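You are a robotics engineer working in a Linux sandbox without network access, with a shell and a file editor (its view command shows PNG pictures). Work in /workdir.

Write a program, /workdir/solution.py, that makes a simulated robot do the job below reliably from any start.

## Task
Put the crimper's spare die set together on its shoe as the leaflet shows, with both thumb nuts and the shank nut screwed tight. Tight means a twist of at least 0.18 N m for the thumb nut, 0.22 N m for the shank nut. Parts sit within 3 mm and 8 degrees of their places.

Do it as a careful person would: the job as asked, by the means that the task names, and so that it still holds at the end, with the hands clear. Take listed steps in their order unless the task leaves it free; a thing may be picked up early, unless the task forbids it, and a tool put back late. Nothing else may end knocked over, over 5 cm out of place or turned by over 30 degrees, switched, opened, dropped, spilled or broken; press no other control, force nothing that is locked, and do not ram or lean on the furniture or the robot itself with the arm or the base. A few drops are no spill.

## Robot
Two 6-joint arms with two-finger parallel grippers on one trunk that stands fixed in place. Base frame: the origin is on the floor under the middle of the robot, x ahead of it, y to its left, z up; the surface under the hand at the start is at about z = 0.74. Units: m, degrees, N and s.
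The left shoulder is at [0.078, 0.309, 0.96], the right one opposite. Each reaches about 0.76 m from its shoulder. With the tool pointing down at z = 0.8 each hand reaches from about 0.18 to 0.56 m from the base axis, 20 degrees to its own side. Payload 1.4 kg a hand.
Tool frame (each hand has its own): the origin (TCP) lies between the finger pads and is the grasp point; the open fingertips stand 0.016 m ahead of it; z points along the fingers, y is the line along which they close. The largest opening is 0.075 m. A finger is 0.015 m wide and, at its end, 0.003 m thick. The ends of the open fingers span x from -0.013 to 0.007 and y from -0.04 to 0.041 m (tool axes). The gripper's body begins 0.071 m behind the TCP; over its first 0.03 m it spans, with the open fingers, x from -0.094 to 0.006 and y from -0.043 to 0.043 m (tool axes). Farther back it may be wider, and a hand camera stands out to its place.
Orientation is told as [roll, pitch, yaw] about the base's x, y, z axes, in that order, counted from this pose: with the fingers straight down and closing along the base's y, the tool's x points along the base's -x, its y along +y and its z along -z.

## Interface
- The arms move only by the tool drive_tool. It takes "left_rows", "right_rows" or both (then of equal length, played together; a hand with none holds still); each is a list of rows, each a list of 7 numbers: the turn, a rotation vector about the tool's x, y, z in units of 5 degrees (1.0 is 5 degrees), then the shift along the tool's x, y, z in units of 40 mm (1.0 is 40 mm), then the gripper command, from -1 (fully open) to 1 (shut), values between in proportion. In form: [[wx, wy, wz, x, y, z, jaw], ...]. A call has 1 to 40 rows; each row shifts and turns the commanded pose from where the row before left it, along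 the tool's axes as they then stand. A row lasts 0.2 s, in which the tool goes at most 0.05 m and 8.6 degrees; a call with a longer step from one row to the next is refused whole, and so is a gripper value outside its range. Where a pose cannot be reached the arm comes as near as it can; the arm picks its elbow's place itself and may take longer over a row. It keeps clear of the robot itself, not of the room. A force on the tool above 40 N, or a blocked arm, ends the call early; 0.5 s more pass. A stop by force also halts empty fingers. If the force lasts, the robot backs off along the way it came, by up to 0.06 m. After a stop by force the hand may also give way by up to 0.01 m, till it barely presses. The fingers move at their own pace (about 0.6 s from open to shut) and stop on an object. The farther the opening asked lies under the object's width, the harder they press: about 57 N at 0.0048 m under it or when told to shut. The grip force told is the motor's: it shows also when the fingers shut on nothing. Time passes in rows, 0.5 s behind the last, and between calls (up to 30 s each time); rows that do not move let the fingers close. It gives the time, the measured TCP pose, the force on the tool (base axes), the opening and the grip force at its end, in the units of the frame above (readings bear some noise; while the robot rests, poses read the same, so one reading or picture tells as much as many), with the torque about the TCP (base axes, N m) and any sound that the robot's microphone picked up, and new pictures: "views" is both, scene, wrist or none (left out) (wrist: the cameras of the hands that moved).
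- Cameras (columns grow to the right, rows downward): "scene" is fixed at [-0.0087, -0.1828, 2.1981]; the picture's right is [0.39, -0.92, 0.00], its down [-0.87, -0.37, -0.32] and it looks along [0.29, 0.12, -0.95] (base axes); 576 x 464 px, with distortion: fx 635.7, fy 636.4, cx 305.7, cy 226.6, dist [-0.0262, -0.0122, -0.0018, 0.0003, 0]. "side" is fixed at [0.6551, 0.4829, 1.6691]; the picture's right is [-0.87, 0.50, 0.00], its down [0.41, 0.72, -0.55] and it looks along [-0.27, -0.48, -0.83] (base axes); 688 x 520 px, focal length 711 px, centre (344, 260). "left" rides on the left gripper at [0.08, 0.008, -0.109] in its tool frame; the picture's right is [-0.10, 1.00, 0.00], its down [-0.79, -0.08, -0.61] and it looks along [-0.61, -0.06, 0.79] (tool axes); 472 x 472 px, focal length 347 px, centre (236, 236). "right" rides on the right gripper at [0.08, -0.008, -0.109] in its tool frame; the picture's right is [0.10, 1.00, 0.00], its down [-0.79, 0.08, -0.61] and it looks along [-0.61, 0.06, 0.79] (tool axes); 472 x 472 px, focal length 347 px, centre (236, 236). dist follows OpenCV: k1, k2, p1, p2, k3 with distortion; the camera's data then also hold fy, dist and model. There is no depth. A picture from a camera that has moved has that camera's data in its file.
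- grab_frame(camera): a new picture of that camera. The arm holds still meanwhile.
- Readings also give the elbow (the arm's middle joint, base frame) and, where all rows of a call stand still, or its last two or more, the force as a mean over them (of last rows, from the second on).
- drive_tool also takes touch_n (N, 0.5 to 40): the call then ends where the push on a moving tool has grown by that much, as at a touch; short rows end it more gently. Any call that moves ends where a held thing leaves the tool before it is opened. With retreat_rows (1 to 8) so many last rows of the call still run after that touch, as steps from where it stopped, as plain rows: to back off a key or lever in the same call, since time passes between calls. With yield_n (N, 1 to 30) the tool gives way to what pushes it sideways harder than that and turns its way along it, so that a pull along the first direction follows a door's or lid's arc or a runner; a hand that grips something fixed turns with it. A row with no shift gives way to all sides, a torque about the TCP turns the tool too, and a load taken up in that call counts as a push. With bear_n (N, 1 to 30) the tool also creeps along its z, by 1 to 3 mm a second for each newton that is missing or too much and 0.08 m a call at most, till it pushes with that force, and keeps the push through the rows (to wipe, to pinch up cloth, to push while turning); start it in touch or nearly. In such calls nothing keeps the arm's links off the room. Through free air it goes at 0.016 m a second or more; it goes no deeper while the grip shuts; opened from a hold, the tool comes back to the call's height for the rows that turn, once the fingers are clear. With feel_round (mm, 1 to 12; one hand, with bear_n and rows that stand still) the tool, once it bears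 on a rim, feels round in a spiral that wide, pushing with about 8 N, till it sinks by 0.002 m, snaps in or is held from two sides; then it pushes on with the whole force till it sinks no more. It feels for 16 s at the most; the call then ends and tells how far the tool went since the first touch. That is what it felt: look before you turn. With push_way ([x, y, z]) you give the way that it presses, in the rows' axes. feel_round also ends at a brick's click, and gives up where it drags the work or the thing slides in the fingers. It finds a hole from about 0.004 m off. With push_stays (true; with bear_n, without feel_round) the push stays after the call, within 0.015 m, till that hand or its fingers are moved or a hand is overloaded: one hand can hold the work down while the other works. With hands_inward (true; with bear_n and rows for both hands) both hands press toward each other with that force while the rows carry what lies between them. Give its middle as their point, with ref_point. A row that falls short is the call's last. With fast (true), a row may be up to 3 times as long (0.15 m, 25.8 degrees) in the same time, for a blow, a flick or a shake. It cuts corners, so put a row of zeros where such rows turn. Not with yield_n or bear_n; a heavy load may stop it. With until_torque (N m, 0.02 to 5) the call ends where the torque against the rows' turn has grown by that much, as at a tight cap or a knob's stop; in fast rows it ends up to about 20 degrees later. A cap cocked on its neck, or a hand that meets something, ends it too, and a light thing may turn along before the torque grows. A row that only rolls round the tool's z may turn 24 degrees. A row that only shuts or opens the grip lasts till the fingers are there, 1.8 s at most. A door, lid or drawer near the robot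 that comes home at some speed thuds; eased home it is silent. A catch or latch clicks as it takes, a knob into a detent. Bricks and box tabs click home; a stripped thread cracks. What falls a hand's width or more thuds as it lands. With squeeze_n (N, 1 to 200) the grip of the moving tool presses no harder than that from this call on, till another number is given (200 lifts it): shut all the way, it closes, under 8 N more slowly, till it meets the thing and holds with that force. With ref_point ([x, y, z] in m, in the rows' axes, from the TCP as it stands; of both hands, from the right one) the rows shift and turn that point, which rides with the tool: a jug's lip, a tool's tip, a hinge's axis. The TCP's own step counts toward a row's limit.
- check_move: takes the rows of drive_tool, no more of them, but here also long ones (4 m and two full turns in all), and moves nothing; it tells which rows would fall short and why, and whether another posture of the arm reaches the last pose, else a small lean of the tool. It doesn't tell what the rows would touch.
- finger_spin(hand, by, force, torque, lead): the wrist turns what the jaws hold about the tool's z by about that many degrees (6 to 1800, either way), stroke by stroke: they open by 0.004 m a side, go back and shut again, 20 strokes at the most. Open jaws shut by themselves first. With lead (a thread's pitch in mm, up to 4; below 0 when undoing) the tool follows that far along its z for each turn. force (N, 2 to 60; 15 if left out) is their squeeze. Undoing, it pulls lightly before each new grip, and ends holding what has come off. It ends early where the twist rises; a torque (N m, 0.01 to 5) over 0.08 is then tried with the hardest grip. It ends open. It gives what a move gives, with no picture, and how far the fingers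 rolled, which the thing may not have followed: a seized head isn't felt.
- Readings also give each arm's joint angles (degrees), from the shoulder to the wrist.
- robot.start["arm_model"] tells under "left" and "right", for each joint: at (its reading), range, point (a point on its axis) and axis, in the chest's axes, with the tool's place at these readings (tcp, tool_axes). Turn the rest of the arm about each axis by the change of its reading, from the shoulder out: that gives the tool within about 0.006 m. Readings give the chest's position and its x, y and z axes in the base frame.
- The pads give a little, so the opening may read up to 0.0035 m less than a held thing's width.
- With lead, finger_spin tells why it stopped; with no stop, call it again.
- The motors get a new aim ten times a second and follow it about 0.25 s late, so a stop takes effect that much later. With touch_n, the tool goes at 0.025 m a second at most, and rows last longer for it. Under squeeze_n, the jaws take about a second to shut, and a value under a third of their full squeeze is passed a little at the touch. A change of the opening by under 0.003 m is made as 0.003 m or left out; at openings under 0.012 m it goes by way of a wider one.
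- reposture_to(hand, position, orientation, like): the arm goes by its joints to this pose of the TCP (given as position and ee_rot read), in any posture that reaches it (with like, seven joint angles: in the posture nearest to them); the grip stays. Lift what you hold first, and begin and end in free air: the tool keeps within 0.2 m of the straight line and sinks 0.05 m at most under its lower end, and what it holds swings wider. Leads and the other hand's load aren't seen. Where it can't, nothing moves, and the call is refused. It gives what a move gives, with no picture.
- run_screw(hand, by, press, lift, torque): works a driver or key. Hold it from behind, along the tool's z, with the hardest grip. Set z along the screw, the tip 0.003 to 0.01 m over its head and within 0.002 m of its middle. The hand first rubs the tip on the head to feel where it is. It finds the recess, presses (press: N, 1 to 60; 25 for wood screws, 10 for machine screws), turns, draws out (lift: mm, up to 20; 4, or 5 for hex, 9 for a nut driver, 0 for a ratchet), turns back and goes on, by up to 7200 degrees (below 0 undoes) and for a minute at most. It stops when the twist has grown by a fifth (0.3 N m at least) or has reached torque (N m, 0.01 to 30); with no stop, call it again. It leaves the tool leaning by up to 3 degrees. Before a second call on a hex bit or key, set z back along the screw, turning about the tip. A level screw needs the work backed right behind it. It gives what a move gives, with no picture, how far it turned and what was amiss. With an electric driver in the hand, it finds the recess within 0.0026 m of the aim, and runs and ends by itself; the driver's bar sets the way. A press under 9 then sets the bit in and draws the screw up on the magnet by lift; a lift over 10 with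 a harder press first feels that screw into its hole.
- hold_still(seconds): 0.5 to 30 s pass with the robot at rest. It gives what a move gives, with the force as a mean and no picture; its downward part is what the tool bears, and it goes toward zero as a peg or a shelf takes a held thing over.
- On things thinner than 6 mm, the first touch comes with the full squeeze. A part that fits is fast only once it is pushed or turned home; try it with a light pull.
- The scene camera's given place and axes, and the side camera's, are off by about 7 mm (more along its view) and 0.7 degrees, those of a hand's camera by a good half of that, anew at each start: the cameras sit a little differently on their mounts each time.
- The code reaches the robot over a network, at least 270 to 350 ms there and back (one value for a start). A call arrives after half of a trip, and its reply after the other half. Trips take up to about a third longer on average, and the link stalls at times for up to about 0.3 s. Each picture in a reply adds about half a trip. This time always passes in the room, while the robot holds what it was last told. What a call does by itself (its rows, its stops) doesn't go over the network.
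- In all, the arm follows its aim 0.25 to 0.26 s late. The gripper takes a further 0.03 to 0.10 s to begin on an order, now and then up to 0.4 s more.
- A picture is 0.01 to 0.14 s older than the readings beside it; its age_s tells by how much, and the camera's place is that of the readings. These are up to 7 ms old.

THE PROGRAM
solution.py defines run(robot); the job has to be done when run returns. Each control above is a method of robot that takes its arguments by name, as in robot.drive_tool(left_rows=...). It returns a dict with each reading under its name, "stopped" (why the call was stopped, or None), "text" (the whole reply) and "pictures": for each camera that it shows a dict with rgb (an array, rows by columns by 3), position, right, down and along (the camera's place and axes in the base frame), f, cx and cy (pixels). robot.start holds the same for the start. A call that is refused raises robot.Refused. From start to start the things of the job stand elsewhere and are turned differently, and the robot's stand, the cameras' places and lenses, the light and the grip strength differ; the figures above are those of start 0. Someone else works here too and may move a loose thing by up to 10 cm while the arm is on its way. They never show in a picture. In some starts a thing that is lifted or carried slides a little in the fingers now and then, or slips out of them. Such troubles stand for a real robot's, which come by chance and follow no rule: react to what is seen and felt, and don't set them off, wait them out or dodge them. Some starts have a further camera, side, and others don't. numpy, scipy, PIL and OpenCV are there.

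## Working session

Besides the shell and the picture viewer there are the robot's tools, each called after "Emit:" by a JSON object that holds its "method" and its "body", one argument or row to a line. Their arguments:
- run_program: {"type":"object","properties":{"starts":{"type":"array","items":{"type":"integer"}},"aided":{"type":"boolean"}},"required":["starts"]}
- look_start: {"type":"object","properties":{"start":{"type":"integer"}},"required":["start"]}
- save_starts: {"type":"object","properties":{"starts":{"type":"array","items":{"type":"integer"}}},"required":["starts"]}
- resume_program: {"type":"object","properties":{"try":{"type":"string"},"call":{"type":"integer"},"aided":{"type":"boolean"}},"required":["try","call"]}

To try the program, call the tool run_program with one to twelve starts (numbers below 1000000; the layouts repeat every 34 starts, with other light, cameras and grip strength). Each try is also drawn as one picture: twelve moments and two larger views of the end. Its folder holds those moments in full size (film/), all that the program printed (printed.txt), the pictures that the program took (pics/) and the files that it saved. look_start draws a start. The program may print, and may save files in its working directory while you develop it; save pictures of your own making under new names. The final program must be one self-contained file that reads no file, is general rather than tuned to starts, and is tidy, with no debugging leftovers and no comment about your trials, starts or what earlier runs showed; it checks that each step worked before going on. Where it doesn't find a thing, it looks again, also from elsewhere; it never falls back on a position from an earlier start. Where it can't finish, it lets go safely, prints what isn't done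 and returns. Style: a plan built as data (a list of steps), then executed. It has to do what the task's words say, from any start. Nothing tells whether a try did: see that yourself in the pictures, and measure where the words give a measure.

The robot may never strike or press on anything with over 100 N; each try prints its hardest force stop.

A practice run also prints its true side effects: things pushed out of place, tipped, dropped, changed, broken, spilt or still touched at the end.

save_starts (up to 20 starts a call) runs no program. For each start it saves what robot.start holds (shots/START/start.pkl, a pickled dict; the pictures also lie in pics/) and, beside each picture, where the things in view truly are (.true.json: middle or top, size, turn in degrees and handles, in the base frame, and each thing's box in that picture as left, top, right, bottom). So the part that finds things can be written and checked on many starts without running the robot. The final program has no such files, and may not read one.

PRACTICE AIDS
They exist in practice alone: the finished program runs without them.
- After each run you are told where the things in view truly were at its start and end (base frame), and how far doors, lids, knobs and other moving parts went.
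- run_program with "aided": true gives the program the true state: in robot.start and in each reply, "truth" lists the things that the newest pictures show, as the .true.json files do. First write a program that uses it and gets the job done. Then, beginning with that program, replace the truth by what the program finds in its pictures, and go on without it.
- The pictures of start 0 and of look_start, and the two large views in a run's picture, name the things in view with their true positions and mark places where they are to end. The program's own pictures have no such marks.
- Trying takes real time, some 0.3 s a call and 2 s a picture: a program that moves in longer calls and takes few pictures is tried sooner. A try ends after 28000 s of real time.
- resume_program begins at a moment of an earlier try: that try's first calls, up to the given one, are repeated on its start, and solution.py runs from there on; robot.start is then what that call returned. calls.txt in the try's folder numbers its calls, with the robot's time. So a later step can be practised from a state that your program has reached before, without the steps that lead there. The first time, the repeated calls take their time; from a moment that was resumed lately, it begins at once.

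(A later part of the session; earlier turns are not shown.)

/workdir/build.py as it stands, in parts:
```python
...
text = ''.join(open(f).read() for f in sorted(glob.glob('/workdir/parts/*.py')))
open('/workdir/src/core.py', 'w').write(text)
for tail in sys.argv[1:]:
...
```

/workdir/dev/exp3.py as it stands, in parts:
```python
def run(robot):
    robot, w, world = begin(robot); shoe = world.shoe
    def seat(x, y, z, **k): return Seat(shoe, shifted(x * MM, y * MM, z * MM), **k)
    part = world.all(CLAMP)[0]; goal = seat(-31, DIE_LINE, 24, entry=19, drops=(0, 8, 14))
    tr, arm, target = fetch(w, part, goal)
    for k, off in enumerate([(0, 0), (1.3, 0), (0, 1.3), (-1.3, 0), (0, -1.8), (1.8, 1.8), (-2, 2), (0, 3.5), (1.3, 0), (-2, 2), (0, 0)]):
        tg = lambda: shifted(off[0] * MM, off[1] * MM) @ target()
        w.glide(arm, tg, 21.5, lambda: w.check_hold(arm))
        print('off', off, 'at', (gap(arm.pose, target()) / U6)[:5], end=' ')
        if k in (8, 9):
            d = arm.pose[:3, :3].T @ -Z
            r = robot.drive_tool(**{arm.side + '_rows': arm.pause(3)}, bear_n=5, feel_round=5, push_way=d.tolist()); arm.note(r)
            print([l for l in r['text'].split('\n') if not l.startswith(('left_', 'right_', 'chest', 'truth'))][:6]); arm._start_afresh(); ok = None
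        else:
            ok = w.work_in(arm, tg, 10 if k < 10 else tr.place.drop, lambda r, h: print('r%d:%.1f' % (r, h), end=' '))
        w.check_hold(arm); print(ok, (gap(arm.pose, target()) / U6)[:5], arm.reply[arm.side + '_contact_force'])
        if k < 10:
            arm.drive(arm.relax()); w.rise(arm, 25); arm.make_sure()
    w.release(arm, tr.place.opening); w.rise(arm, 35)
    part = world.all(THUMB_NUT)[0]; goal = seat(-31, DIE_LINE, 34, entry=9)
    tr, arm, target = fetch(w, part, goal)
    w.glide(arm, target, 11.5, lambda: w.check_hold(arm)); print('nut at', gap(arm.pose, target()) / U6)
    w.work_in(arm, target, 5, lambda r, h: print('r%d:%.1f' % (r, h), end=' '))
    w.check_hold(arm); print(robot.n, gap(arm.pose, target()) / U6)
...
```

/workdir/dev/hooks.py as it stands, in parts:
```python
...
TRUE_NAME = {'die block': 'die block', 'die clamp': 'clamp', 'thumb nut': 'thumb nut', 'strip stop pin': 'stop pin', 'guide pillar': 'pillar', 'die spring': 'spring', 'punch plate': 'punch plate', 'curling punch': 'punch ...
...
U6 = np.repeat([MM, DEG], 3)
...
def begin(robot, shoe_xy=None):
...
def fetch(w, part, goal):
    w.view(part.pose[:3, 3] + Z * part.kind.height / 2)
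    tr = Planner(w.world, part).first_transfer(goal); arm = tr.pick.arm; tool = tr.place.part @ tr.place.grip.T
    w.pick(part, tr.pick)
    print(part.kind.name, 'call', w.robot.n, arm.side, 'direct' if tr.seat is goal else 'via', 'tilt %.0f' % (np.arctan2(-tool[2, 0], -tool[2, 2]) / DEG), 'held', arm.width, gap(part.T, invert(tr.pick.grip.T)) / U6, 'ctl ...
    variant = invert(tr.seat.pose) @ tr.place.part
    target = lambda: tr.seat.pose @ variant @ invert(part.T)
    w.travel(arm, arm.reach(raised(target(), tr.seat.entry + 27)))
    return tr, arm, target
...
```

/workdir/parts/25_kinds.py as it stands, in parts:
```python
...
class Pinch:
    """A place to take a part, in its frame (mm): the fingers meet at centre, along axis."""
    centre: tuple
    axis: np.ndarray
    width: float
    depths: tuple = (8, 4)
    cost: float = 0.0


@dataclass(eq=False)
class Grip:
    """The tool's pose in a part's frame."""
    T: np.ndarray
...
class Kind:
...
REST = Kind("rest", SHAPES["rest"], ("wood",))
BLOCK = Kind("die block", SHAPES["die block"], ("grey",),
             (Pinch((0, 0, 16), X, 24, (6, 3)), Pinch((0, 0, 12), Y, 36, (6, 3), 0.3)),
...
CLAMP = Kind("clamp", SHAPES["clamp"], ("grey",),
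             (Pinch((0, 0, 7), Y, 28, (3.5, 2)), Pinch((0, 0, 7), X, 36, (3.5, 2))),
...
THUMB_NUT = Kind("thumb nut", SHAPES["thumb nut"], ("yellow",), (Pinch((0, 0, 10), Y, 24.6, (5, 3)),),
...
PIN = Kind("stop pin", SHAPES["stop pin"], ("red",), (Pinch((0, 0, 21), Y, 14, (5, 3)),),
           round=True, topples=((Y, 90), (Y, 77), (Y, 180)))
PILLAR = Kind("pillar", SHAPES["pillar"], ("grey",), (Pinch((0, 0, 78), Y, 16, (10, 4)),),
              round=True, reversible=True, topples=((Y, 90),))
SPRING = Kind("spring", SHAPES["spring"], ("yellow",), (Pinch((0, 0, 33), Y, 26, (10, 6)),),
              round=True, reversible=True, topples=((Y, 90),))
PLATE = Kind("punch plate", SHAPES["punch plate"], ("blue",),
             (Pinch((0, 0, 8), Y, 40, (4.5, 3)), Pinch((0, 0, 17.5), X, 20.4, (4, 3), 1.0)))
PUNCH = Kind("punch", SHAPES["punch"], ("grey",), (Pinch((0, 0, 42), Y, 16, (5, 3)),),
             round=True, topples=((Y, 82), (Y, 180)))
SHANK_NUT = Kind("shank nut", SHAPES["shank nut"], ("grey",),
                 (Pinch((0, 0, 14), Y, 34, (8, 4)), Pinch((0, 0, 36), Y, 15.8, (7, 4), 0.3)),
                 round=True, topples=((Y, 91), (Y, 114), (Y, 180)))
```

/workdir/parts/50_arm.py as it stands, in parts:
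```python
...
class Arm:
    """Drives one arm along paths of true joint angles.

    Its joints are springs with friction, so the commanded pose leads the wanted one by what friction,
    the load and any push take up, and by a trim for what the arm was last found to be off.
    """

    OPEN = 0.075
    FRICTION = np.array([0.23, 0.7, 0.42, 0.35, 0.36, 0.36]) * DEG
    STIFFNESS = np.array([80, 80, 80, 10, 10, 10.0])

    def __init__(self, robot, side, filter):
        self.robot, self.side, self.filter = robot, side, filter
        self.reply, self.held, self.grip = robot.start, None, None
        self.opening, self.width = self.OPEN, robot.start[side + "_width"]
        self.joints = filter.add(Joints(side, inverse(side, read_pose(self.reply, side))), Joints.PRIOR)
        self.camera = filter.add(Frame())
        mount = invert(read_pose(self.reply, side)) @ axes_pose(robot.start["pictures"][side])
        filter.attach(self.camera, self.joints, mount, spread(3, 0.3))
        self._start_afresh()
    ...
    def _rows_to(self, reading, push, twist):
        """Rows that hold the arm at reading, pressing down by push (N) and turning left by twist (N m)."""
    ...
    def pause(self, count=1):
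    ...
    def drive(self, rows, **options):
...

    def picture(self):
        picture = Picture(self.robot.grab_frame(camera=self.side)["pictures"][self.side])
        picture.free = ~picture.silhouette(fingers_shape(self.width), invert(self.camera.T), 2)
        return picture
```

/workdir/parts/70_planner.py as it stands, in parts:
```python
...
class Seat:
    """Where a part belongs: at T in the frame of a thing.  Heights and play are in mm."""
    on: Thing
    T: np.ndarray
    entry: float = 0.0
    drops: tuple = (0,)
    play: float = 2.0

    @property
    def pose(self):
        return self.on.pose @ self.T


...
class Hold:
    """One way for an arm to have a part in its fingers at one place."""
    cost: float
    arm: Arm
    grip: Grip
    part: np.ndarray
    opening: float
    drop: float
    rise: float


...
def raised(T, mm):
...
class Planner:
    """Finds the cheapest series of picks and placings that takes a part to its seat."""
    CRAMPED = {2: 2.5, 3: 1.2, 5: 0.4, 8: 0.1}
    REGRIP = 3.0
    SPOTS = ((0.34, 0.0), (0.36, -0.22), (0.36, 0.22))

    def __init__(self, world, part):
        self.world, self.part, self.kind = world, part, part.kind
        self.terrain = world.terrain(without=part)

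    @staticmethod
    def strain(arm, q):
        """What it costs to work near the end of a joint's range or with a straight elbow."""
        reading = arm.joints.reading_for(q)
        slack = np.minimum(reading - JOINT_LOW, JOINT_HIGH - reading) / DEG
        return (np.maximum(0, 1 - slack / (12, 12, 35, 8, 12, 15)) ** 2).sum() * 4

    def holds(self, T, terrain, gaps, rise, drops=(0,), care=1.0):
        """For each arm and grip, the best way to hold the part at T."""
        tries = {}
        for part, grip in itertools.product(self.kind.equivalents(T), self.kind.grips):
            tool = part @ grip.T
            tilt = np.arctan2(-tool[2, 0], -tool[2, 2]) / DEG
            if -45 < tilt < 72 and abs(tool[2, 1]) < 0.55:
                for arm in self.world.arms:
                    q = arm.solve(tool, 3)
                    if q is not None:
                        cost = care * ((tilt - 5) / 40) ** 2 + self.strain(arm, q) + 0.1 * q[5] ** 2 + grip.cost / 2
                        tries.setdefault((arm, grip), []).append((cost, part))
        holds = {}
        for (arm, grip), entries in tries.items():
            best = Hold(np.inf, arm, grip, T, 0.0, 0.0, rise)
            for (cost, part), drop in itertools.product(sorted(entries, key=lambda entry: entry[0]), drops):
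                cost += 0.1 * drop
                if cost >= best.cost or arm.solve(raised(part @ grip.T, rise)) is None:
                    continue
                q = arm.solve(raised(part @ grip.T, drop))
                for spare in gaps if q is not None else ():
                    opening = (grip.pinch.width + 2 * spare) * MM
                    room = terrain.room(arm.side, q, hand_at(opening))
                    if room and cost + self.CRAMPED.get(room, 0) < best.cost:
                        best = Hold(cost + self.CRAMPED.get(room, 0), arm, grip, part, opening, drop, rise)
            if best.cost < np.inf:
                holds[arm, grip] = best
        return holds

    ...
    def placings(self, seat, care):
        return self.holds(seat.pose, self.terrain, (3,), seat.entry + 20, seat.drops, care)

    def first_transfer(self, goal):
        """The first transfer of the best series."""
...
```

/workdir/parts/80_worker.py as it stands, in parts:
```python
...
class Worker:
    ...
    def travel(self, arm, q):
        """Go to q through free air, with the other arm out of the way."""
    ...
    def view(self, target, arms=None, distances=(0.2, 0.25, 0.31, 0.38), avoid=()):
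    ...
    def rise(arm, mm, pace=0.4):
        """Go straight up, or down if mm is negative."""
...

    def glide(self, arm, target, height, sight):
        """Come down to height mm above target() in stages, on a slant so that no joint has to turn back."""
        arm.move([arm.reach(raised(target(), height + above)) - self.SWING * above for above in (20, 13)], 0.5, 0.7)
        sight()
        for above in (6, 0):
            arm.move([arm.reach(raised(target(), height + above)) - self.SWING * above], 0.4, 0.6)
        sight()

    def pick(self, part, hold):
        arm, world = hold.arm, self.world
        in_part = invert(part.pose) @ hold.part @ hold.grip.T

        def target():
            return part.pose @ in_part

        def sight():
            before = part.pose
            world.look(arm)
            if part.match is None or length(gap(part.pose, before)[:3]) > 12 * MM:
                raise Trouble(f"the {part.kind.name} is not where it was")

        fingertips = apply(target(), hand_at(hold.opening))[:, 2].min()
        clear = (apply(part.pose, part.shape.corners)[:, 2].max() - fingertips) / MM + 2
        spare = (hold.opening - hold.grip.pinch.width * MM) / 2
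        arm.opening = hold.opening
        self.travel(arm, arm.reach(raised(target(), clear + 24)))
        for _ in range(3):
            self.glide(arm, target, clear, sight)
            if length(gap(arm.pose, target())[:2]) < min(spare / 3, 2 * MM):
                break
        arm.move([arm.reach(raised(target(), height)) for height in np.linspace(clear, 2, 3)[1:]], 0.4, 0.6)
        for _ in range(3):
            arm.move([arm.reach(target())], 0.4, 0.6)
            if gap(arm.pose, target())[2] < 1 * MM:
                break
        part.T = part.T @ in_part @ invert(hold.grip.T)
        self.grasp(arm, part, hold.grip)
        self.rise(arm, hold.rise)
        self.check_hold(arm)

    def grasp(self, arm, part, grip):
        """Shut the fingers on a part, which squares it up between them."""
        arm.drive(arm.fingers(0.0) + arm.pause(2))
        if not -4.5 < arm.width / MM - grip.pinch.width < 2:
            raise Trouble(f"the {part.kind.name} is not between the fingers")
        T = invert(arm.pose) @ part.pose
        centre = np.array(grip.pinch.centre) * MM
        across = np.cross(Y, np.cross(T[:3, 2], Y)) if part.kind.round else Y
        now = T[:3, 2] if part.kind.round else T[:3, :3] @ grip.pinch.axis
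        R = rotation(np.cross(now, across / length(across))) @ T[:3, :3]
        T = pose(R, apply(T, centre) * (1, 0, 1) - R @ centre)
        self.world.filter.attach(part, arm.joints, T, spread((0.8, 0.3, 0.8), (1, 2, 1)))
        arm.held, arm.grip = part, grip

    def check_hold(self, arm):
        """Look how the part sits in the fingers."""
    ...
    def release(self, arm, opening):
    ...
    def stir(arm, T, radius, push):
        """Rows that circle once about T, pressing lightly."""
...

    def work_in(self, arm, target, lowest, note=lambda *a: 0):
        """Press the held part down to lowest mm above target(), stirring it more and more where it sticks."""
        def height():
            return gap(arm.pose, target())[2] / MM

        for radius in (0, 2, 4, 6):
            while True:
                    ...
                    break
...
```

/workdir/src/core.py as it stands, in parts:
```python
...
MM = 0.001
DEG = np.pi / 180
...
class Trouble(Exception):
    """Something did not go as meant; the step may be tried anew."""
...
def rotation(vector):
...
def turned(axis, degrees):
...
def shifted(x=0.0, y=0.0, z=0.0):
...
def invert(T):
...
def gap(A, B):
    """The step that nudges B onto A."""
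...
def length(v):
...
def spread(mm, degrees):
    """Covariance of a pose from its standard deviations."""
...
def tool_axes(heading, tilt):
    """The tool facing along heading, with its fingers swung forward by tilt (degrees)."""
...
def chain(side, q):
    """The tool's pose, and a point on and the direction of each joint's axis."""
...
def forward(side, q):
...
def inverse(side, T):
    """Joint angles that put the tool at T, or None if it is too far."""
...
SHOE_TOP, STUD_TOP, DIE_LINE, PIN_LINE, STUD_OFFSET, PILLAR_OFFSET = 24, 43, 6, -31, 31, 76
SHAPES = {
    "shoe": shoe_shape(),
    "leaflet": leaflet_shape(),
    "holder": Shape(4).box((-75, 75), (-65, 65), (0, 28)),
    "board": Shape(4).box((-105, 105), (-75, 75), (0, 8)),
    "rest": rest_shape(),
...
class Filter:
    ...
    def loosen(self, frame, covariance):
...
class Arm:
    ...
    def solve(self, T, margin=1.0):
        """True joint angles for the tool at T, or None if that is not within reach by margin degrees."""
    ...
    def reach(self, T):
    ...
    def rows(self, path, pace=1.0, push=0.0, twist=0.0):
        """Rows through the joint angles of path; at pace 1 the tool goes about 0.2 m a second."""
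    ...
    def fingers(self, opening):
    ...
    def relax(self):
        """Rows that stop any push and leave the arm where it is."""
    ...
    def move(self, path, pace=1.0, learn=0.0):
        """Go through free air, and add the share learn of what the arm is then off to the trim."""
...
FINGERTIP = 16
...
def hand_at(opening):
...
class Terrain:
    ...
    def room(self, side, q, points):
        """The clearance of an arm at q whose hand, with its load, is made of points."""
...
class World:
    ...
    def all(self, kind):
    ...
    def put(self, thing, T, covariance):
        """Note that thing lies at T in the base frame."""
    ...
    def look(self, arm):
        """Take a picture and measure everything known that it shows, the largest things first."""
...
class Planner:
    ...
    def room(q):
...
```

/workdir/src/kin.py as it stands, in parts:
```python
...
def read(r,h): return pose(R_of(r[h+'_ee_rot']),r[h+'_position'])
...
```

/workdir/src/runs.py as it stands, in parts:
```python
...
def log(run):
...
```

View /workdir/tmp/m.png

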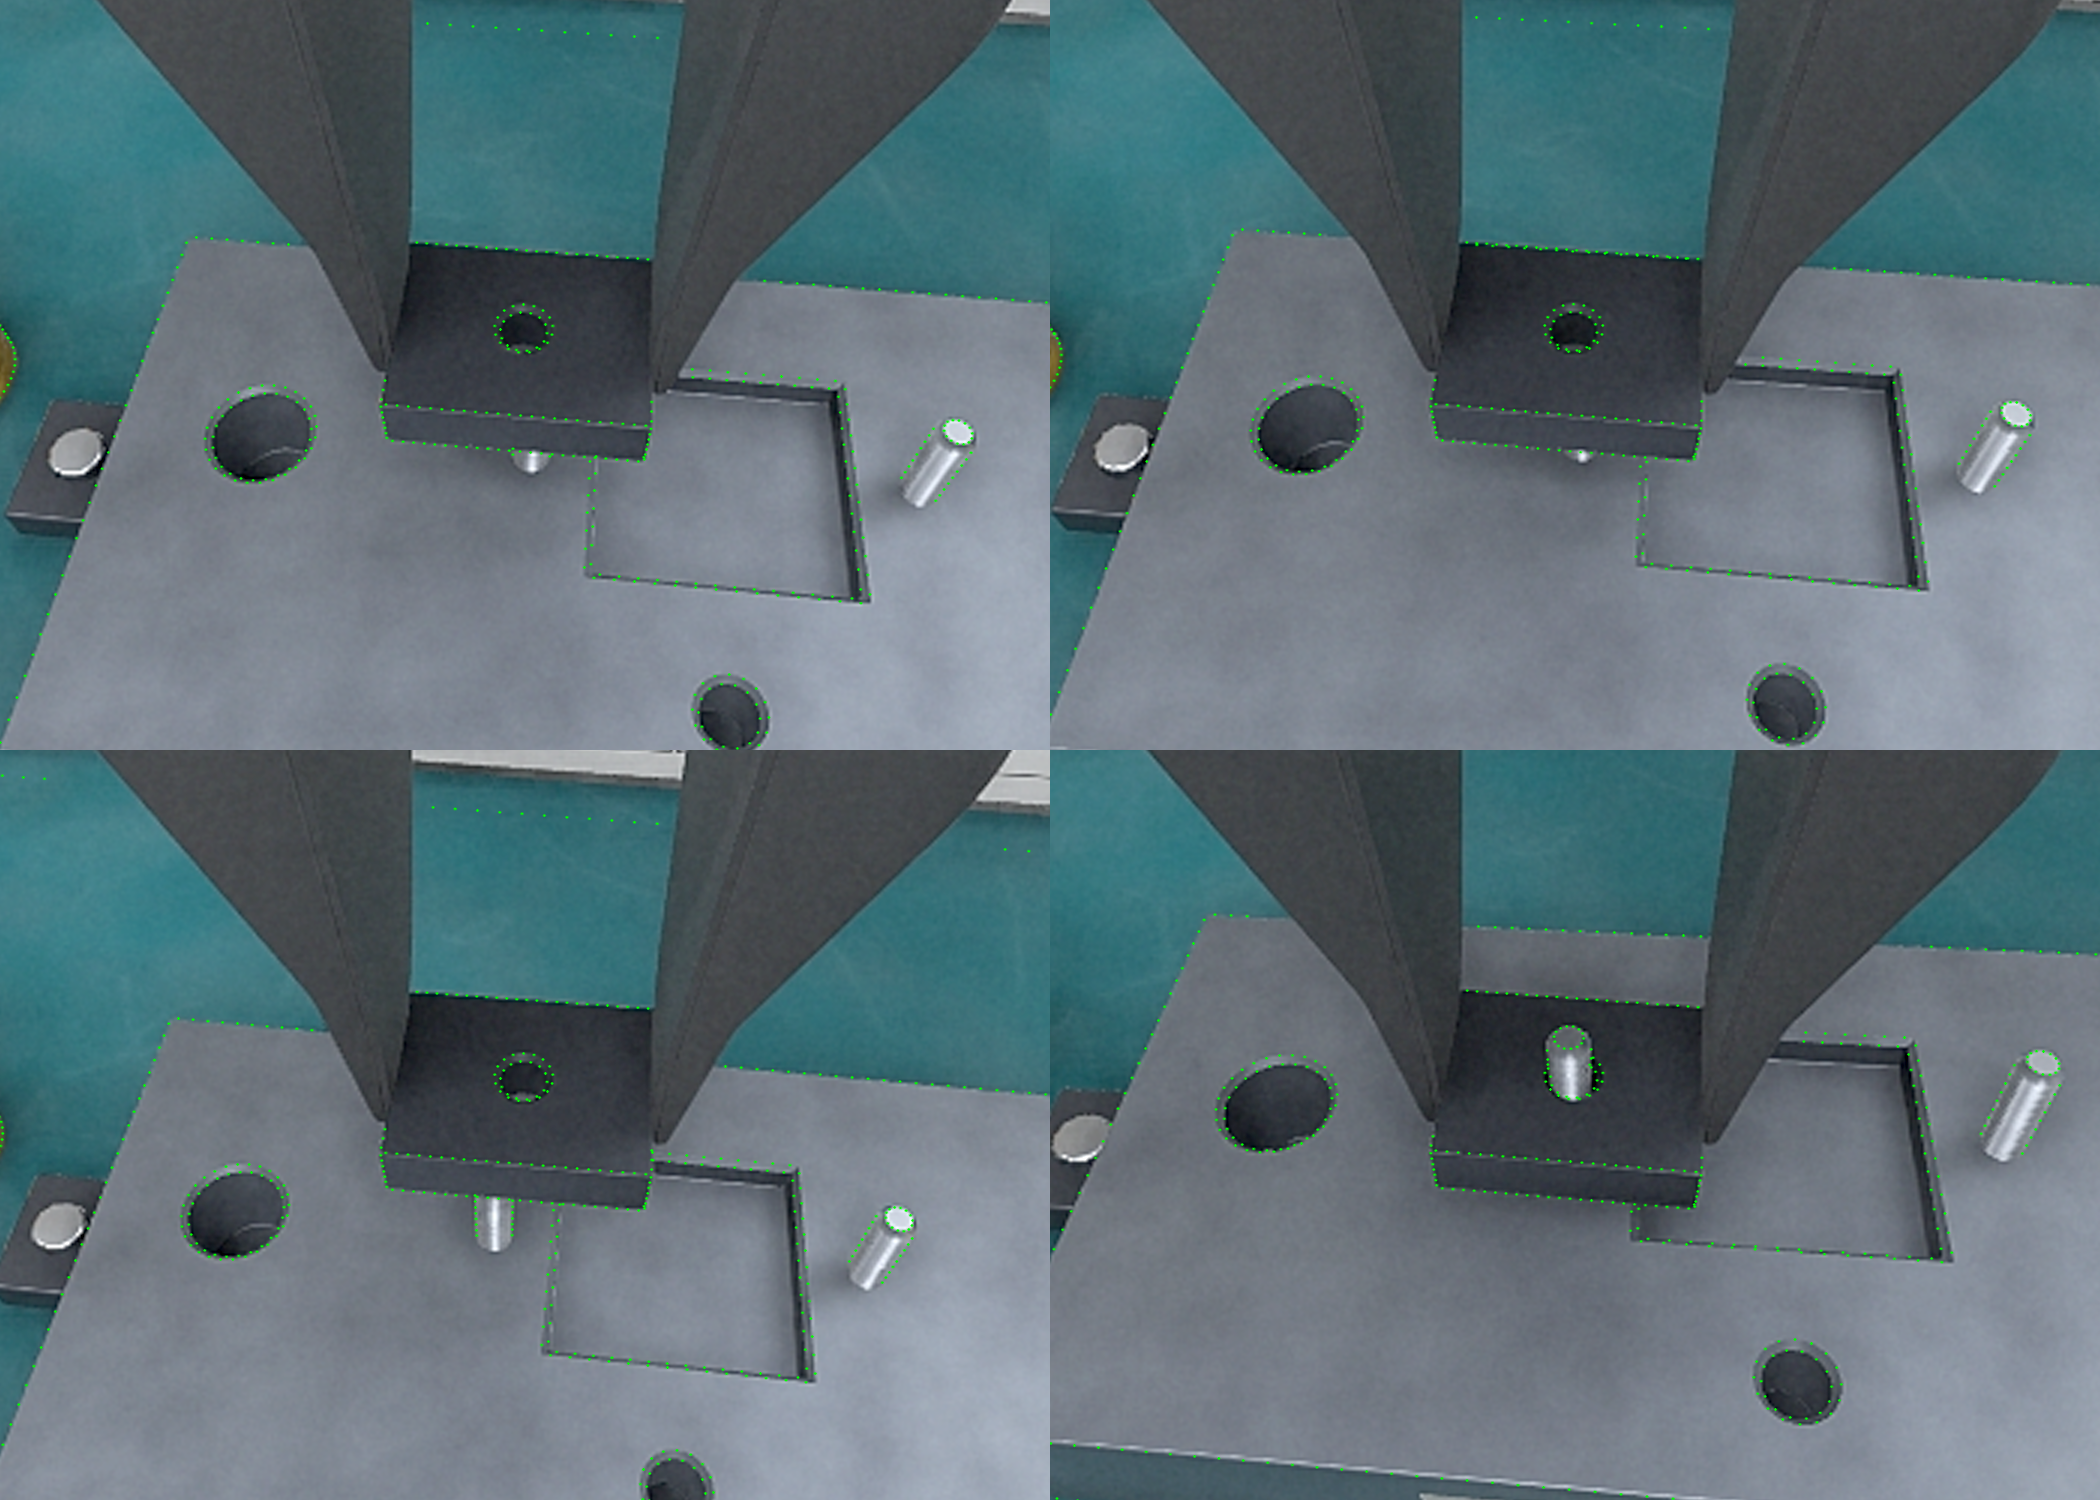

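```bash
cd /workdir; python - <<'E'
p='/workdir/parts/70_planner.py'; s=open(p).read()
s=s.replace('''    """One way for an arm to have a part in its fingers at one place."""''','''    """One way for an arm to have a part in its fingers at one place; turn is one of the part's symmetries."""''')
s=s.replace("    part: np.ndarray\n    opening","    turn: np.ndarray\n    opening")
s=s.replace("arm, grip, part, opening, drop, rise)","arm, grip, invert(T) @ part, opening, drop, rise)")
open(p,'w').write(s)
p='/workdir/parts/80_worker.py'; s=open(p).read()
s=s.replace("in_part = invert(part.pose) @ hold.part @ hold.grip.T","in_part = hold.turn @ hold.grip.T").replace("part.T = part.T @ in_part @ invert(hold.grip.T)","part.T = part.T @ hold.turn")
open(p,'w').write(s)
p='/workdir/parts/50_arm.py'; s=open(p).read()
s=s.replace('''    def picture(self):''','''    def inch(self, shift):
        """Shift the tool a little on the level, by the joints that stick least."""
        T, points, axes = chain(self.side, self.joints.q)
        levers = np.cross(axes, T[:3, 3] - points)[:, :2].T
        step = self.NIMBLE * (np.linalg.pinv(levers * self.NIMBLE) @ shift)
        turning = (step * self.lead <= 0) & (abs(step) > 0.05 * DEG)
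        self.trim = np.where(turning, self.joints.reading + step - self.goal, self.trim + 0.8 * step)
        self.lead[turning] = self.joints.heading[turning] = np.sign(step)[turning]
        self.drive(self._rows_to(self.goal, 0.0, 0.0) + self.pause())

    def picture(self):''').replace("10, 10, 10.0])\n","10, 10, 10.0])\n    NIMBLE = np.array([0, 0, 0, 1, 1, 0])\n")
open(p,'w').write(s)
p='/workdir/dev/hooks.py'; s=open(p).read()
s=s.replace("tool = tr.place.part @ tr.place.grip.T","tool = tr.seat.pose @ tr.place.turn @ tr.place.grip.T").replace("variant = invert(tr.seat.pose) @ tr.place.part","variant = tr.place.turn")
open(p,'w').write(s)
p='/workdir/dev/exp3.py'; s=open(p).read()
s=s.replace("[(0, 0), (1.3, 0), (0, 1.3), (-1.3, 0), (0, -1.8), (1.8, 1.8), (-2, 2), (0, 3.5), (1.3, 0), (-2, 2), (0, 0)]","[(0, 0), (1, 0), (0, 1), (-1.5, 0), (0, -1.5), (1.4, 1.4), (-1.4, 1.4), (0, -2), (0, 0), (0, 0), (0, 0)]").replace("if k in (8, 9)","if 0")
s=s.replace("        print('off', off, 'at', (gap(arm.pose, target()) / U6)[:5], end=' ')","""        for i in range(6):
            m = gap(tg(), arm.pose)[:2]; print('%.1f' % (length(m) / MM), end=' ')
            if length(m) < .4 * MM: break
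            arm.inch(m)
        w.check_hold(arm)
        print('off', off, 'at', (gap(arm.pose, target()) / U6)[:3], end=' ')""").replace(", arm.reply[arm.side + '_contact_force'])",")").replace("U6)[:5]","U6)[:3]")
open(p,'w').write(s)
E
python build.py dev/hooks.py dev/exp3.py
```

```text
(no output)
```

Emit:
{"method": "run_program", "body": {
  "starts": [0],
  "aided": true
}}

```text
start 0: the program ran to its end; ended at 573 s after 223 calls; force stops 0; side effects: none; picture: runs/011_start0/film.png
truly, at the start (base frame, m): die block middle [0.33, -0.025, 0.751], turned -141.0 degrees; die clamp middle [0.293, -0.155, 0.745], turned 105.0 degrees; guide pillar middle [0.374, 0.202, 0.794], turned -85.0 degrees; die spring middle [0.651, 0.165, 0.762], turned 100.0 degrees; die clamp middle [0.252, -0.231, 0.745], turned -107.0 degrees; guide pillar middle [0.381, 0.112, 0.794], turned -85.0 degrees; die spring middle [0.455, 0.068, 0.762], turned 119.0 degrees; strip stop pin middle [0.434, 0.267, 0.753], turned 73.0 degrees; punch plate middle [0.528, -0.388, 0.763], turned 100.0 degrees; curling punch middle [0.255, -0.007, 0.763], turned -169.0 degrees; thumb nut middle [0.351, -0.1, 0.747], turned -93.0 degrees; thumb nut middle [0.386, -0.542, 0.747], turned 0.0 degrees; shank nut middle [0.254, -0.439, 0.757], turned -132.0 degrees; die parts board middle [0.372, -0.345, 0.744], turned -90.0 degrees; pin holder middle [0.338, 0.154, 0.754], turned -85.0 degrees; plate rest middle [0.529, -0.329, 0.747], turned -86.0 degrees
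truly, at the end (base frame, m): die block middle [0.33, -0.025, 0.751], turned -141.0 degrees; die clamp middle [0.437, -0.048, 0.769], turned 45.0 degrees; guide pillar middle [0.374, 0.202, 0.794], turned -85.0 degrees; die spring middle [0.651, 0.165, 0.762], turned 100.0 degrees; die clamp middle [0.252, -0.231, 0.745], turned -107.0 degrees; guide pillar middle [0.381, 0.112, 0.794], turned -85.0 degrees; die spring middle [0.455, 0.068, 0.762], turned 119.0 degrees; strip stop pin middle [0.434, 0.267, 0.753], turned 73.0 degrees; punch plate middle [0.528, -0.388, 0.763], turned 100.0 degrees; curling punch middle [0.255, -0.007, 0.763], turned -169.0 degrees; thumb nut middle [0.437, -0.049, 0.783], turned -47.0 degrees; thumb nut middle [0.386, -0.542, 0.747], turned 0.0 degrees; shank nut middle [0.254, -0.439, 0.757], turned -132.0 degrees; pin holder middle [0.338, 0.154, 0.754], turned -85.0 degrees; leaflet middle [0.683, -0.08, 0.873], turned -90.0 degrees; plate rest middle [0.529, -0.329, 0.747], turned -86.0 degrees
clamp call 25 right direct tilt -0 held 0.0355 [-0.18 -0.08 -0.63 -0.01 -0.13 -0.3 ] ctl [0.4  0.6  0.43]
0.6 2.7 0.6 2.2 0.4 0.6 off (0, 0) at [-0.38 -0.36 17.06] r0:11.4 r0:5.8 True [ 0.1  -0.5   6.02]
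1.4 1.2 0.5 0.6 0.6 0.6 off (1, 0) at [ 0.24 -0.22 18.31] r0:10.0 True [ 0.31 -0.13 10.27]
0.9 0.7 1.0 1.1 0.2 off (0, 1) at [-0.88  0.44 20.07] r0:13.8 r0:7.7 True [-0.44  0.43  7.89]
3.0 3.1 0.6 0.3 off (-1.5, 0) at [-1.8   0.2  20.71] r0:13.9 r0:6.6 True [0.28 0.62 6.69]
1.7 1.6 0.1 off (0, -1.5) at [ 0.36 -1.03 20.14] r0:12.8 r0:4.8 True [-0.26 -0.54  4.83]
1.3 3.9 1.4 1.2 1.2 1.2 off (1.4, 1.4) at [ 0.3   0.76 18.19] r0:10.3 True [ 0.33  0.64 10.35]
1.5 6.7 0.5 0.6 0.1 off (-1.4, 1.4) at [-1.69  1.36 18.75] r0:18.4 r2:6.6 True [0.33 0.46 7.14]
0.5 8.1 2.2 0.2 off (0, -2) at [ 0.13 -1.93 19.79] r0:13.8 r0:7.3 True [0.31 0.07 7.59]
1.4 6.9 2.1 1.9 1.6 1.5 off (0, 0) at [-1.77 -0.31 18.73] r0:18.3 r2:7.8 True [0.42 0.52 7.58]
2.2 1.7 0.7 0.6 0.5 0.5 off (0, 0) at [ 1.15  0.48 18.99] r0:18.5 r2:18.7 r4:18.7 r6:18.9 False [ 4.79  2.22 19.34]
2.1 0.6 0.3 off (0, 0) at [ 0.08 -0.23 18.6 ] r0:6.3 True [0.46 0.29 6.4 ]
thumb nut call 207 right direct tilt 0 held 0.0241 [-1.79  0.   -1.95  0.04  1.99 -0.18] ctl [ 0.39  0.89 -1.9 ]
nut at [-0.12 -0.31 11.96  0.13  0.14  0.15]
r0:4.6 215 [ 0.87  1.08  4.7   0.52 -0.14 -0.18]
   !! call 216 finger_spin None {'fingers rolled': 720.0, 'strokes': 6}
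['t: 343.2', 'fingers rolled: 720.0', 'strokes: 6'] [ 1.93  4.89 -7.26 -0.58  0.16  3.59]
  nut [-0.09 -0.21  4.65] 0.6551192465891061
   !! call 218 finger_spin None {'fingers rolled': 661.0, 'strokes': 6}
['t: 418.9', 'fingers rolled: 661.0', 'strokes: 6'] [   6.76   -3.29    0.6     3.54    2.12 -121.87]
  nut [-0.04 -0.11  3.26] 0.6425596974693146
   !! call 220 finger_spin the grip shut on nothing {'fingers rolled': 352.0, 'strokes': 4}
['t: 504.6', 'fingers rolled: 352.0', 'strokes: 4', 'stopped: the grip shut on nothing'] [ -5.76  -0.57   3.1   -4.95  -5.53 169.51]
  nut [-0.01 -0.1   3.4 ] 0.6464729303958178
   !! call 222 finger_spin None {'fingers rolled': 720.0, 'strokes': 6}
['t: 572.2', 'fingers rolled: 720.0', 'strokes: 6'] [-0.79  4.71 -3.67 -1.19 -0.74  3.33]
  nut [ 0.06 -0.1   1.53] 0.6735344144959345
```

```bash
cd /workdir; python - <<'E'
p='/workdir/parts/80_worker.py'; s=open(p).read()
a=s.index('    def glide'); b=s.index('    def pick')
s=s[:a]+'''    def glide(self, arm, target, height, within, sight=lambda: None):
        """Come down to height mm above target(), on a slant so that no joint has to turn back, and centre there."""
        def stage(above):
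            return arm.reach(raised(target(), height + above)) - self.SWING * above

        arm.move([stage(20), stage(13)], 0.5, 0.6)
        sight()
        arm.move([stage(6)], 0.4, 0.5)
        arm.move([stage(0)], 0.4)
        sight()
        for _ in range(4):
            miss = gap(target(), arm.pose)[:2]
            if length(miss) < within * MM:
                break
            arm.inch(miss)

'''+s[b:]
a=s.index('        for _ in range(3):\n            self.glide'); b=s.index('        part.T = part.T @ hold.turn')
s=s[:a]+'''        self.glide(arm, target, clear, min(spare / 3, 1.5), sight)
        self.descend(arm, target, clear)
'''+s[b:]
s=s.replace("spare = (hold.opening - hold.grip.pinch.width * MM) / 2","spare = (hold.opening / MM - hold.grip.pinch.width) / 2")
s=s.replace('''    def pick(self''','''    @staticmethod
    def descend(arm, target, height):
        """Bring the open fingers from height mm above target() down to it."""
        arm.move([arm.reach(raised(target(), each)) for each in np.linspace(height, 2, 3)[1:]], 0.4)
        for _ in range(4):
            left = gap(arm.pose, target())[2] / MM
            if abs(left) < 1.2:
                break
            arm.move([arm.reach(raised(forward(arm.side, arm.wanted), -np.clip(left, -3, 3)))], 0.4)

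    def pick(self''')
s=s.replace("if part.kind.round else Y","if grip.pinch.round else Y").replace("now = T[:3, 2] if part.kind.round else","now = T[:3, 2] if grip.pinch.round else")
a=s.index('    def work_in')
s=s[:a]+'''    def work_in(self, arm, target, lowest):
        """Press the held part down to lowest mm above target(), stirring it where it sticks; gives its height."""
        def height():
            return gap(arm.pose, target())[2] / MM

        radii = [0, 2, 3.5]
        while radii and height() > lowest + 1:
            before = height()
            arm.drive(self.stir(arm, raised(target(), max(before - 7, lowest - 3)), radii[0], 1.0))
            dev('in', radii[0], height())
            if height() > before - 1.5:
                radii.pop(0)
        return height()

    def place(self, seat, hold):
        """Bring the held part over its seat and down into it."""
        arm, part = hold.arm, hold.arm.held

        def target():
            return seat.pose @ hold.turn @ invert(part.T)

        self.travel(arm, arm.reach(raised(target(), seat.entry + 27)))
        for _ in range(5):
            self.glide(arm, target, seat.entry + 3.5, seat.play, lambda: self.check_hold(arm))
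            dev('over', gap(arm.pose, target()) / U6)
            if self.work_in(arm, target, hold.drop) < max(seat.sunk, hold.drop + 1):
                return
            arm.drive(arm.relax())
            self.rise(arm, 14)
        raise Trouble(f"the {part.kind.name} does not go in")

    def let_go(self, hold):
        self.release(hold.arm, hold.opening)
        self.rise(hold.arm, hold.rise)
'''
open(p,'w').write(s)

p='/workdir/parts/70_planner.py'; s=open(p).read()
s=s.replace("    entry: float = 0.0\n","    entry: float = 0.0\n    sunk: float = 2.5\n")
s=s.replace("self.terrain, (3,), seat.entry + 20","self.terrain, (8, 5, 3), seat.entry + 27")
open(p,'w').write(s)

p='/workdir/parts/25_kinds.py'; s=open(p).read()
s=s.replace("    cost: float = 0.0\n\n\n@dataclass(eq=False)\nclass Grip","    cost: float = 0.0\n    round: bool = True\n\n\n@dataclass(eq=False)\nclass Grip")
a=s.index('BLOCK = Kind')
s=s[:a]+'''BLOCK = Kind("die block", SHAPES["die block"], ("grey",),
             (Pinch((0, 0, 16), X, 24, (6, 3), 0, False), Pinch((0, 0, 12), Y, 36, (6, 3), 0.3, False)),
             weight=1.8, topples=((X, 90), (Y, 180), (Y, 114)))
CLAMP = Kind("clamp", SHAPES["clamp"], ("grey",),
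             (Pinch((0, 0, 7), Y, 28, (3.5, 2), 0, False), Pinch((0, 0, 7), X, 36, (3.5, 2), 0, False)),
             reversible=True, weight=0.75, topples=((X, 90), (Y, 90)))
THUMB_NUT = Kind("thumb nut", SHAPES["thumb nut"], ("yellow",), (Pinch((0, 0, 10), Y, 24.6, (4, 2)),),
                 round=True, weight=0.4, topples=((Y, 180), (Y, 90)))
PIN = Kind("stop pin", SHAPES["stop pin"], ("red",), (Pinch((0, 0, 21), Y, 14, (5, 3)),),
           round=True, weight=0.1, topples=((Y, 90), (Y, 77), (Y, 180)))
PILLAR = Kind("pillar", SHAPES["pillar"], ("grey",), (Pinch((0, 0, 78), Y, 16, (10, 4)),),
              round=True, reversible=True, weight=1.4, topples=((Y, 90),))
SPRING = Kind("spring", SHAPES["spring"], ("yellow",), (Pinch((0, 0, 33), Y, 26, (10, 6)),),
              round=True, reversible=True, weight=0.4, topples=((Y, 90),))
PLATE = Kind("punch plate", SHAPES["punch plate"], ("blue",),
             (Pinch((0, 0, 8), Y, 40, (4.5, 3), 0, False),
              *(Pinch((0, 0, 17), rotation(Z * angle * DEG) @ X, 20.4, (3,), 1.0) for angle in (-60, -30, 0, 30, 60))),
             weight=3.0)
PUNCH = Kind("punch", SHAPES["punch"], ("grey",), (Pinch((0, 0, 42), Y, 16, (4, 2)),),
             round=True, weight=0.3, topples=((Y, 82), (Y, 180)))
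SHANK_NUT = Kind("shank nut", SHAPES["shank nut"], ("grey",),
                 (Pinch((0, 0, 14), Y, 34, (8, 4)), Pinch((0, 0, 36), Y, 15.8, (7, 4), 0.3)),
                 round=True, weight=0.9, topples=((Y, 91), (Y, 114), (Y, 180)))
'''
open(p,'w').write(s)
E
cat > parts/85_screwing.py <<'E'


# ------------------------------------------------------------------ screwing

class Screwer:
    """Turns a nut that stands on its thread, stroke by stroke, about the upright through it."""

    OVERLAP, SPARE, LIFT = {"thumb nut": (14, 6.5), "shank nut": (23, 11)}, 6, 10

    def __init__(self, worker, nut):
        self.worker, self.world, self.nut = worker, worker.world, nut
        self.pinch = nut.kind.pinches[0]
        self.opening = (self.pinch.width + 2 * self.SPARE) * MM
        self.arm, self.tilt, self.first, self.last = self._best_sweep()

    def tool(self, heading, tilt):
        top, overlap = self.OVERLAP[self.nut.kind.name]
        R = tool_axes(heading, tilt)
        return pose(R, self.nut.pose[:3, 3] + (Z * (top - overlap) - R @ (tilt / 15, 0, FINGERTIP)) * MM)

    def _best_sweep(self):
        """The arm, tilt and headings that give long strokes without much tilt."""
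        terrain, hand, sweeps = self.world.terrain(without=self.nut), hand_at(self.opening), []
        for arm, tilt in itertools.product(self.world.arms, range(0, 51, 10)):
            def works(heading):
                qs = [arm.solve(raised(self.tool(heading, tilt), height), 5) for height in (6, -4, 30)]
                return (all(q is not None and Planner.strain(arm, q) < 2 for q in qs)
                        and terrain.room(arm.side, qs[0], hand) >= 3)

            for possible, run in itertools.groupby(range(150, -151, -10), works):
                headings = list(run)
                if possible:
                    extra = max(0, headings[0] - headings[-1] - 160) / 2
                    first, last = headings[0] - extra, headings[-1] + extra
                    sweeps.append((first - last - 1.2 * tilt, arm, tilt, first, last))
        best = max(sweeps, key=lambda sweep: sweep[0], default=None)
        if best is None or best[3] - best[4] < 20:
            raise Trouble(f"no room to turn the {self.nut.kind.name}")
        return best[1:]

    def path(self, start, end, height=0.0):
        return [self.arm.reach(raised(self.tool(heading, self.tilt), height))
                for heading in np.linspace(start, end, int(abs(end - start) / 10) + 2)[1:]]

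    def take(self, squeeze):
        """Come down round the nut at the first heading and grip it."""
        arm = self.arm

        def target():
            return self.tool(self.first, self.tilt)

        self.worker.glide(arm, target, 7, 2.0, self.sight)
        self.worker.descend(arm, target, 7)
        arm.drive(arm.fingers(0.0) + arm.pause(3), squeeze_n=squeeze)
        dev('take', arm.width / MM, gap(arm.pose, target())[:3] / MM)

    def sight(self):
        self.world.filter.loosen(self.nut, spread((0.05, 0.05, 0.5), 0.1))
        self.world.look(self.arm)

    def stroke(self, push):
        arm = self.arm
        arm.drive(arm.rows(self.path(self.first, self.last), 1.0, push) + arm.pause(2))
        return arm.reply[arm.side + "_wrist_torque"][2]

    def back(self):
        arm = self.arm
        arm.drive(arm.relax() + arm.fingers(self.opening) + arm.pause(1))
        arm.move(self.path(self.last, self.last, 22) + self.path(self.last, self.first, 27))
E
cat >> dev/hooks.py <<'E'
def dev(tag, *a):
    print(tag, *[('%.1f' % x if isinstance(x, float) else np.round(x, 1) if isinstance(x, np.ndarray) else x) for x in a], end='; ')
def carry(w, part, goal):
    world = w.world
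    while True:
        w.view(part.pose[:3, 3] + Z * part.kind.height / 2)
        tr = Planner(w.world, part).first_transfer(goal); arm = tr.pick.arm; tool = tr.seat.pose @ tr.place.turn @ tr.place.grip.T
        print('\n' + part.kind.name, 'call', w.robot.n, arm.side, 'direct' if tr.seat is goal else 'via', 'tilt %.0f' % (np.arctan2(-tool[2, 0], -tool[2, 2]) / DEG), 'drop', tr.place.drop, end=' ')
        w.pick(part, tr.pick)
        dev('held', arm.width / MM, gap(part.T, invert(tr.pick.grip.T)) / U6, 'sag', gap(arm.pose, forward(arm.side, arm.wanted))[2] / MM)
        w.place(tr.seat, tr.place)
        w.check_hold(arm); dev('placed', w.robot.n, gap(part.pose, tr.seat.pose @ tr.place.turn) / U6)
        w.let_go(tr.place)
        T = tr.seat.pose @ tr.place.turn; h = gap(part.pose, T)[2] / MM
        world.put(part, raised(T, h if part.kind in (THUMB_NUT, SHANK_NUT) else 0), spread((.5, .5, 3), (1, 1, 3))); world.look(arm)
        dev('after', part.match and part.match.support, gap(part.pose, T) / U6)
        if tr.seat is goal: return
E
cat > dev/exp4.py <<'E'
def run(robot):
    robot, w, world = begin(robot); shoe = world.shoe
    def seat(x, y, z, **k): return Seat(shoe, shifted(x * MM, y * MM, z * MM), **k)
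    carry(w, world.all(BLOCK)[0], seat(0, DIE_LINE, 18, entry=6, sunk=2.5, play=0.7))
    carry(w, world.all(CLAMP)[0], seat(-31, DIE_LINE, 24, entry=19, sunk=12, drops=(0, 8), play=1))
    nut = world.all(THUMB_NUT)[0]; goal = seat(-31, DIE_LINE, 34, entry=9, sunk=6.5, drops=(4.5,), play=1)
    carry(w, nut, goal)
    s = Screwer(w, nut); arm = s.arm; print('\nsweep', robot.n, arm.side, s.tilt, s.first, s.last)
    arm.opening = s.opening; w.travel(arm, arm.reach(raised(s.tool(s.first, s.tilt), 27)))
    def lag(): return (inverse(arm.side, arm.command) - arm.joints.reading)[5] / DEG
    hard = 0
    for k in range(22):
        s.take(15); dev('z', gap(nut.pose, goal.pose)[2] / MM, nut.match and nut.match.support)
        t = s.stroke(2.0); print('torque', t, 'lag6 %.1f' % lag(), gap(arm.pose, forward(arm.side, arm.wanted)) / U6)
        s.back()
        hard += abs(t) > 0.15
        if hard >= 2: break
    s.take(200); q = arm.joints.q; T0 = arm.pose
    for twist in (0.15, 0.3, 0.45, 0.6, 0.8, 1.0, 1.3, 1.6, 2.0):
        for i in range(2):
            arm.drive(arm.rows([arm.joints.q], 1, 0, -twist) + arm.pause(3))
            dev('twist', twist, arm.reply[arm.side + '_wrist_torque'][2] * 100, gap(arm.pose, T0)[5] / DEG)
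        print()
    arm.drive(arm.relax() + arm.fingers(s.opening) + arm.pause(1)); w.rise(arm, 40); s.sight(); dev('z', gap(nut.pose, goal.pose)[2] / MM)
E
python build.py dev/hooks.py dev/exp4.py
```

```text
(no output)
```

Emit:
{"method": "run_program", "body": {
  "starts": [0],
  "aided": true
}}

```text
start 0: the program crashed; ended at 40 s after 17 calls; force stops 0; side effects: none; picture: runs/012_start0/film.png
truly, at the start (base frame, m): die block middle [0.33, -0.025, 0.751], turned -141.0 degrees; die clamp middle [0.293, -0.155, 0.745], turned 105.0 degrees; guide pillar middle [0.374, 0.202, 0.794], turned -85.0 degrees; die spring middle [0.651, 0.165, 0.762], turned 100.0 degrees; die clamp middle [0.252, -0.231, 0.745], turned -107.0 degrees; guide pillar middle [0.381, 0.112, 0.794], turned -85.0 degrees; die spring middle [0.455, 0.068, 0.762], turned 119.0 degrees; strip stop pin middle [0.434, 0.267, 0.753], turned 73.0 degrees; punch plate middle [0.528, -0.388, 0.763], turned 100.0 degrees; curling punch middle [0.255, -0.007, 0.763], turned -169.0 degrees; thumb nut middle [0.351, -0.1, 0.747], turned -93.0 degrees; thumb nut middle [0.386, -0.542, 0.747], turned 0.0 degrees; shank nut middle [0.254, -0.439, 0.757], turned -132.0 degrees; die parts board middle [0.372, -0.345, 0.744], turned -90.0 degrees; pin holder middle [0.338, 0.154, 0.754], turned -85.0 degrees; plate rest middle [0.529, -0.329, 0.747], turned -86.0 degrees
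truly, at the end (base frame, m): die block middle [0.275, 0.028, 0.751], turned -141.0 degrees; die clamp middle [0.293, -0.155, 0.745], turned 105.0 degrees; guide pillar middle [0.374, 0.202, 0.794], turned -85.0 degrees; die spring middle [0.651, 0.165, 0.762], turned 100.0 degrees; die clamp middle [0.252, -0.231, 0.745], turned -107.0 degrees; guide pillar middle [0.381, 0.112, 0.794], turned -85.0 degrees; die spring middle [0.455, 0.068, 0.762], turned 119.0 degrees; strip stop pin middle [0.434, 0.267, 0.753], turned 73.0 degrees; punch plate middle [0.528, -0.388, 0.763], turned 100.0 degrees; curling punch middle [0.255, -0.007, 0.763], turned -169.0 degrees; thumb nut middle [0.351, -0.1, 0.747], turned -93.0 degrees; thumb nut middle [0.386, -0.542, 0.747], turned 0.0 degrees; shank nut middle [0.254, -0.439, 0.757], turned -132.0 degrees; pin holder middle [0.338, 0.154, 0.754], turned -85.0 degrees; die parts board middle [0.372, -0.345, 0.744], turned -90.0 degrees; leaflet middle [0.683, -0.08, 0.873], turned -90.0 degrees

die block call 14 right direct tilt -0 drop 0 Traceback (most recent call last):
  File "<frozen runpy>", line 203, in _run_module_as_main
  File "<frozen runpy>", line 88, in _run_code
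  File "solution.py", line 1565, in run
    carry(w, world.all(BLOCK)[0], seat(0, DIE_LINE, 18, entry=6, sunk=2.5, play=0.7))
    ~~~~~^^^^^^^^^^^^^^^^^^^^^^^^^^^^^^^^^^^^^^^^^^^^^^^^^^^^^^^^^^^^^^^^^^^^^^^^^^^^
  File "solution.py", line 1551, in carry
    w.pick(part, tr.pick)
    ~~~~~~^^^^^^^^^^^^^^^
  File "solution.py", line 1329, in pick
    self.glide(arm, target, clear, min(spare / 3, 1.5), sight)
    ~~~~~~~~~~^^^^^^^^^^^^^^^^^^^^^^^^^^^^^^^^^^^^^^^^^^^^^^^^
  File "solution.py", line 1291, in glide
    sight()
    ~~~~~^^
  File "solution.py", line 1322, in sight
    raise Trouble(f"the {part.kind.name} is not where it was")
<run_path>.Trouble: the die block is not where it was
```

```bash
cd /workdir; python - <<'E'
import sys; sys.path.insert(0,'/workdir/src')
from runs import *
L=log('012'); print([(n,'truth' in r) for n,k,r in L[-4:]])
p='/workdir/dev/hooks.py'; s=open(p).read()
s=s.replace("            odd = {","            s.truth = r.get('truth') or getattr(s, 'truth', None)\n            odd = {")
s=s.replace("        w.pick(part, tr.pick)\n        dev('held'","""        try: w.pick(part, tr.pick)
        except Trouble as e:
            print('TROUBLE', e); arm.held = None; arm.drive(arm.relax() + arm.fingers(tr.pick.opening) + arm.pause(2)); w.view(part.pose[:3, 3], distances=(.35, .4))
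            t = min((t for t in w.robot.truth if TRUE_NAME.get(t['name']) == part.kind.name), key=lambda t: length(np.array(t['centre']) - part.pose[:3, 3]))
            world.put(part, true_pose(t, part.kind), spread((5, 5, .3), (.1, .1, 2)) if t['tilt'] == 0 else spread((5, 5, 3), 8)); continue
        dev('held'""")
s+='''def true_pose(t, kind):
    if t['tilt'] > 45: return shifted(*t['centre']) @ turned(Z, t['yaw']) @ turned(X, t['tilt']) @ shifted(z=-kind.height / 2)
    return shifted(*t['centre'][:2], t['foot_top_z'][0] if t['tilt'] == 0 else t['centre'][2] - kind.height / 2) @ turned(Z, t['yaw'])
'''
open(p,'w').write(s)
E
python build.py dev/hooks.py dev/exp4.py
```

```text
[('grab_frame', True), ('drive_tool', True), ('drive_tool', True), ('grab_frame', True)]
```

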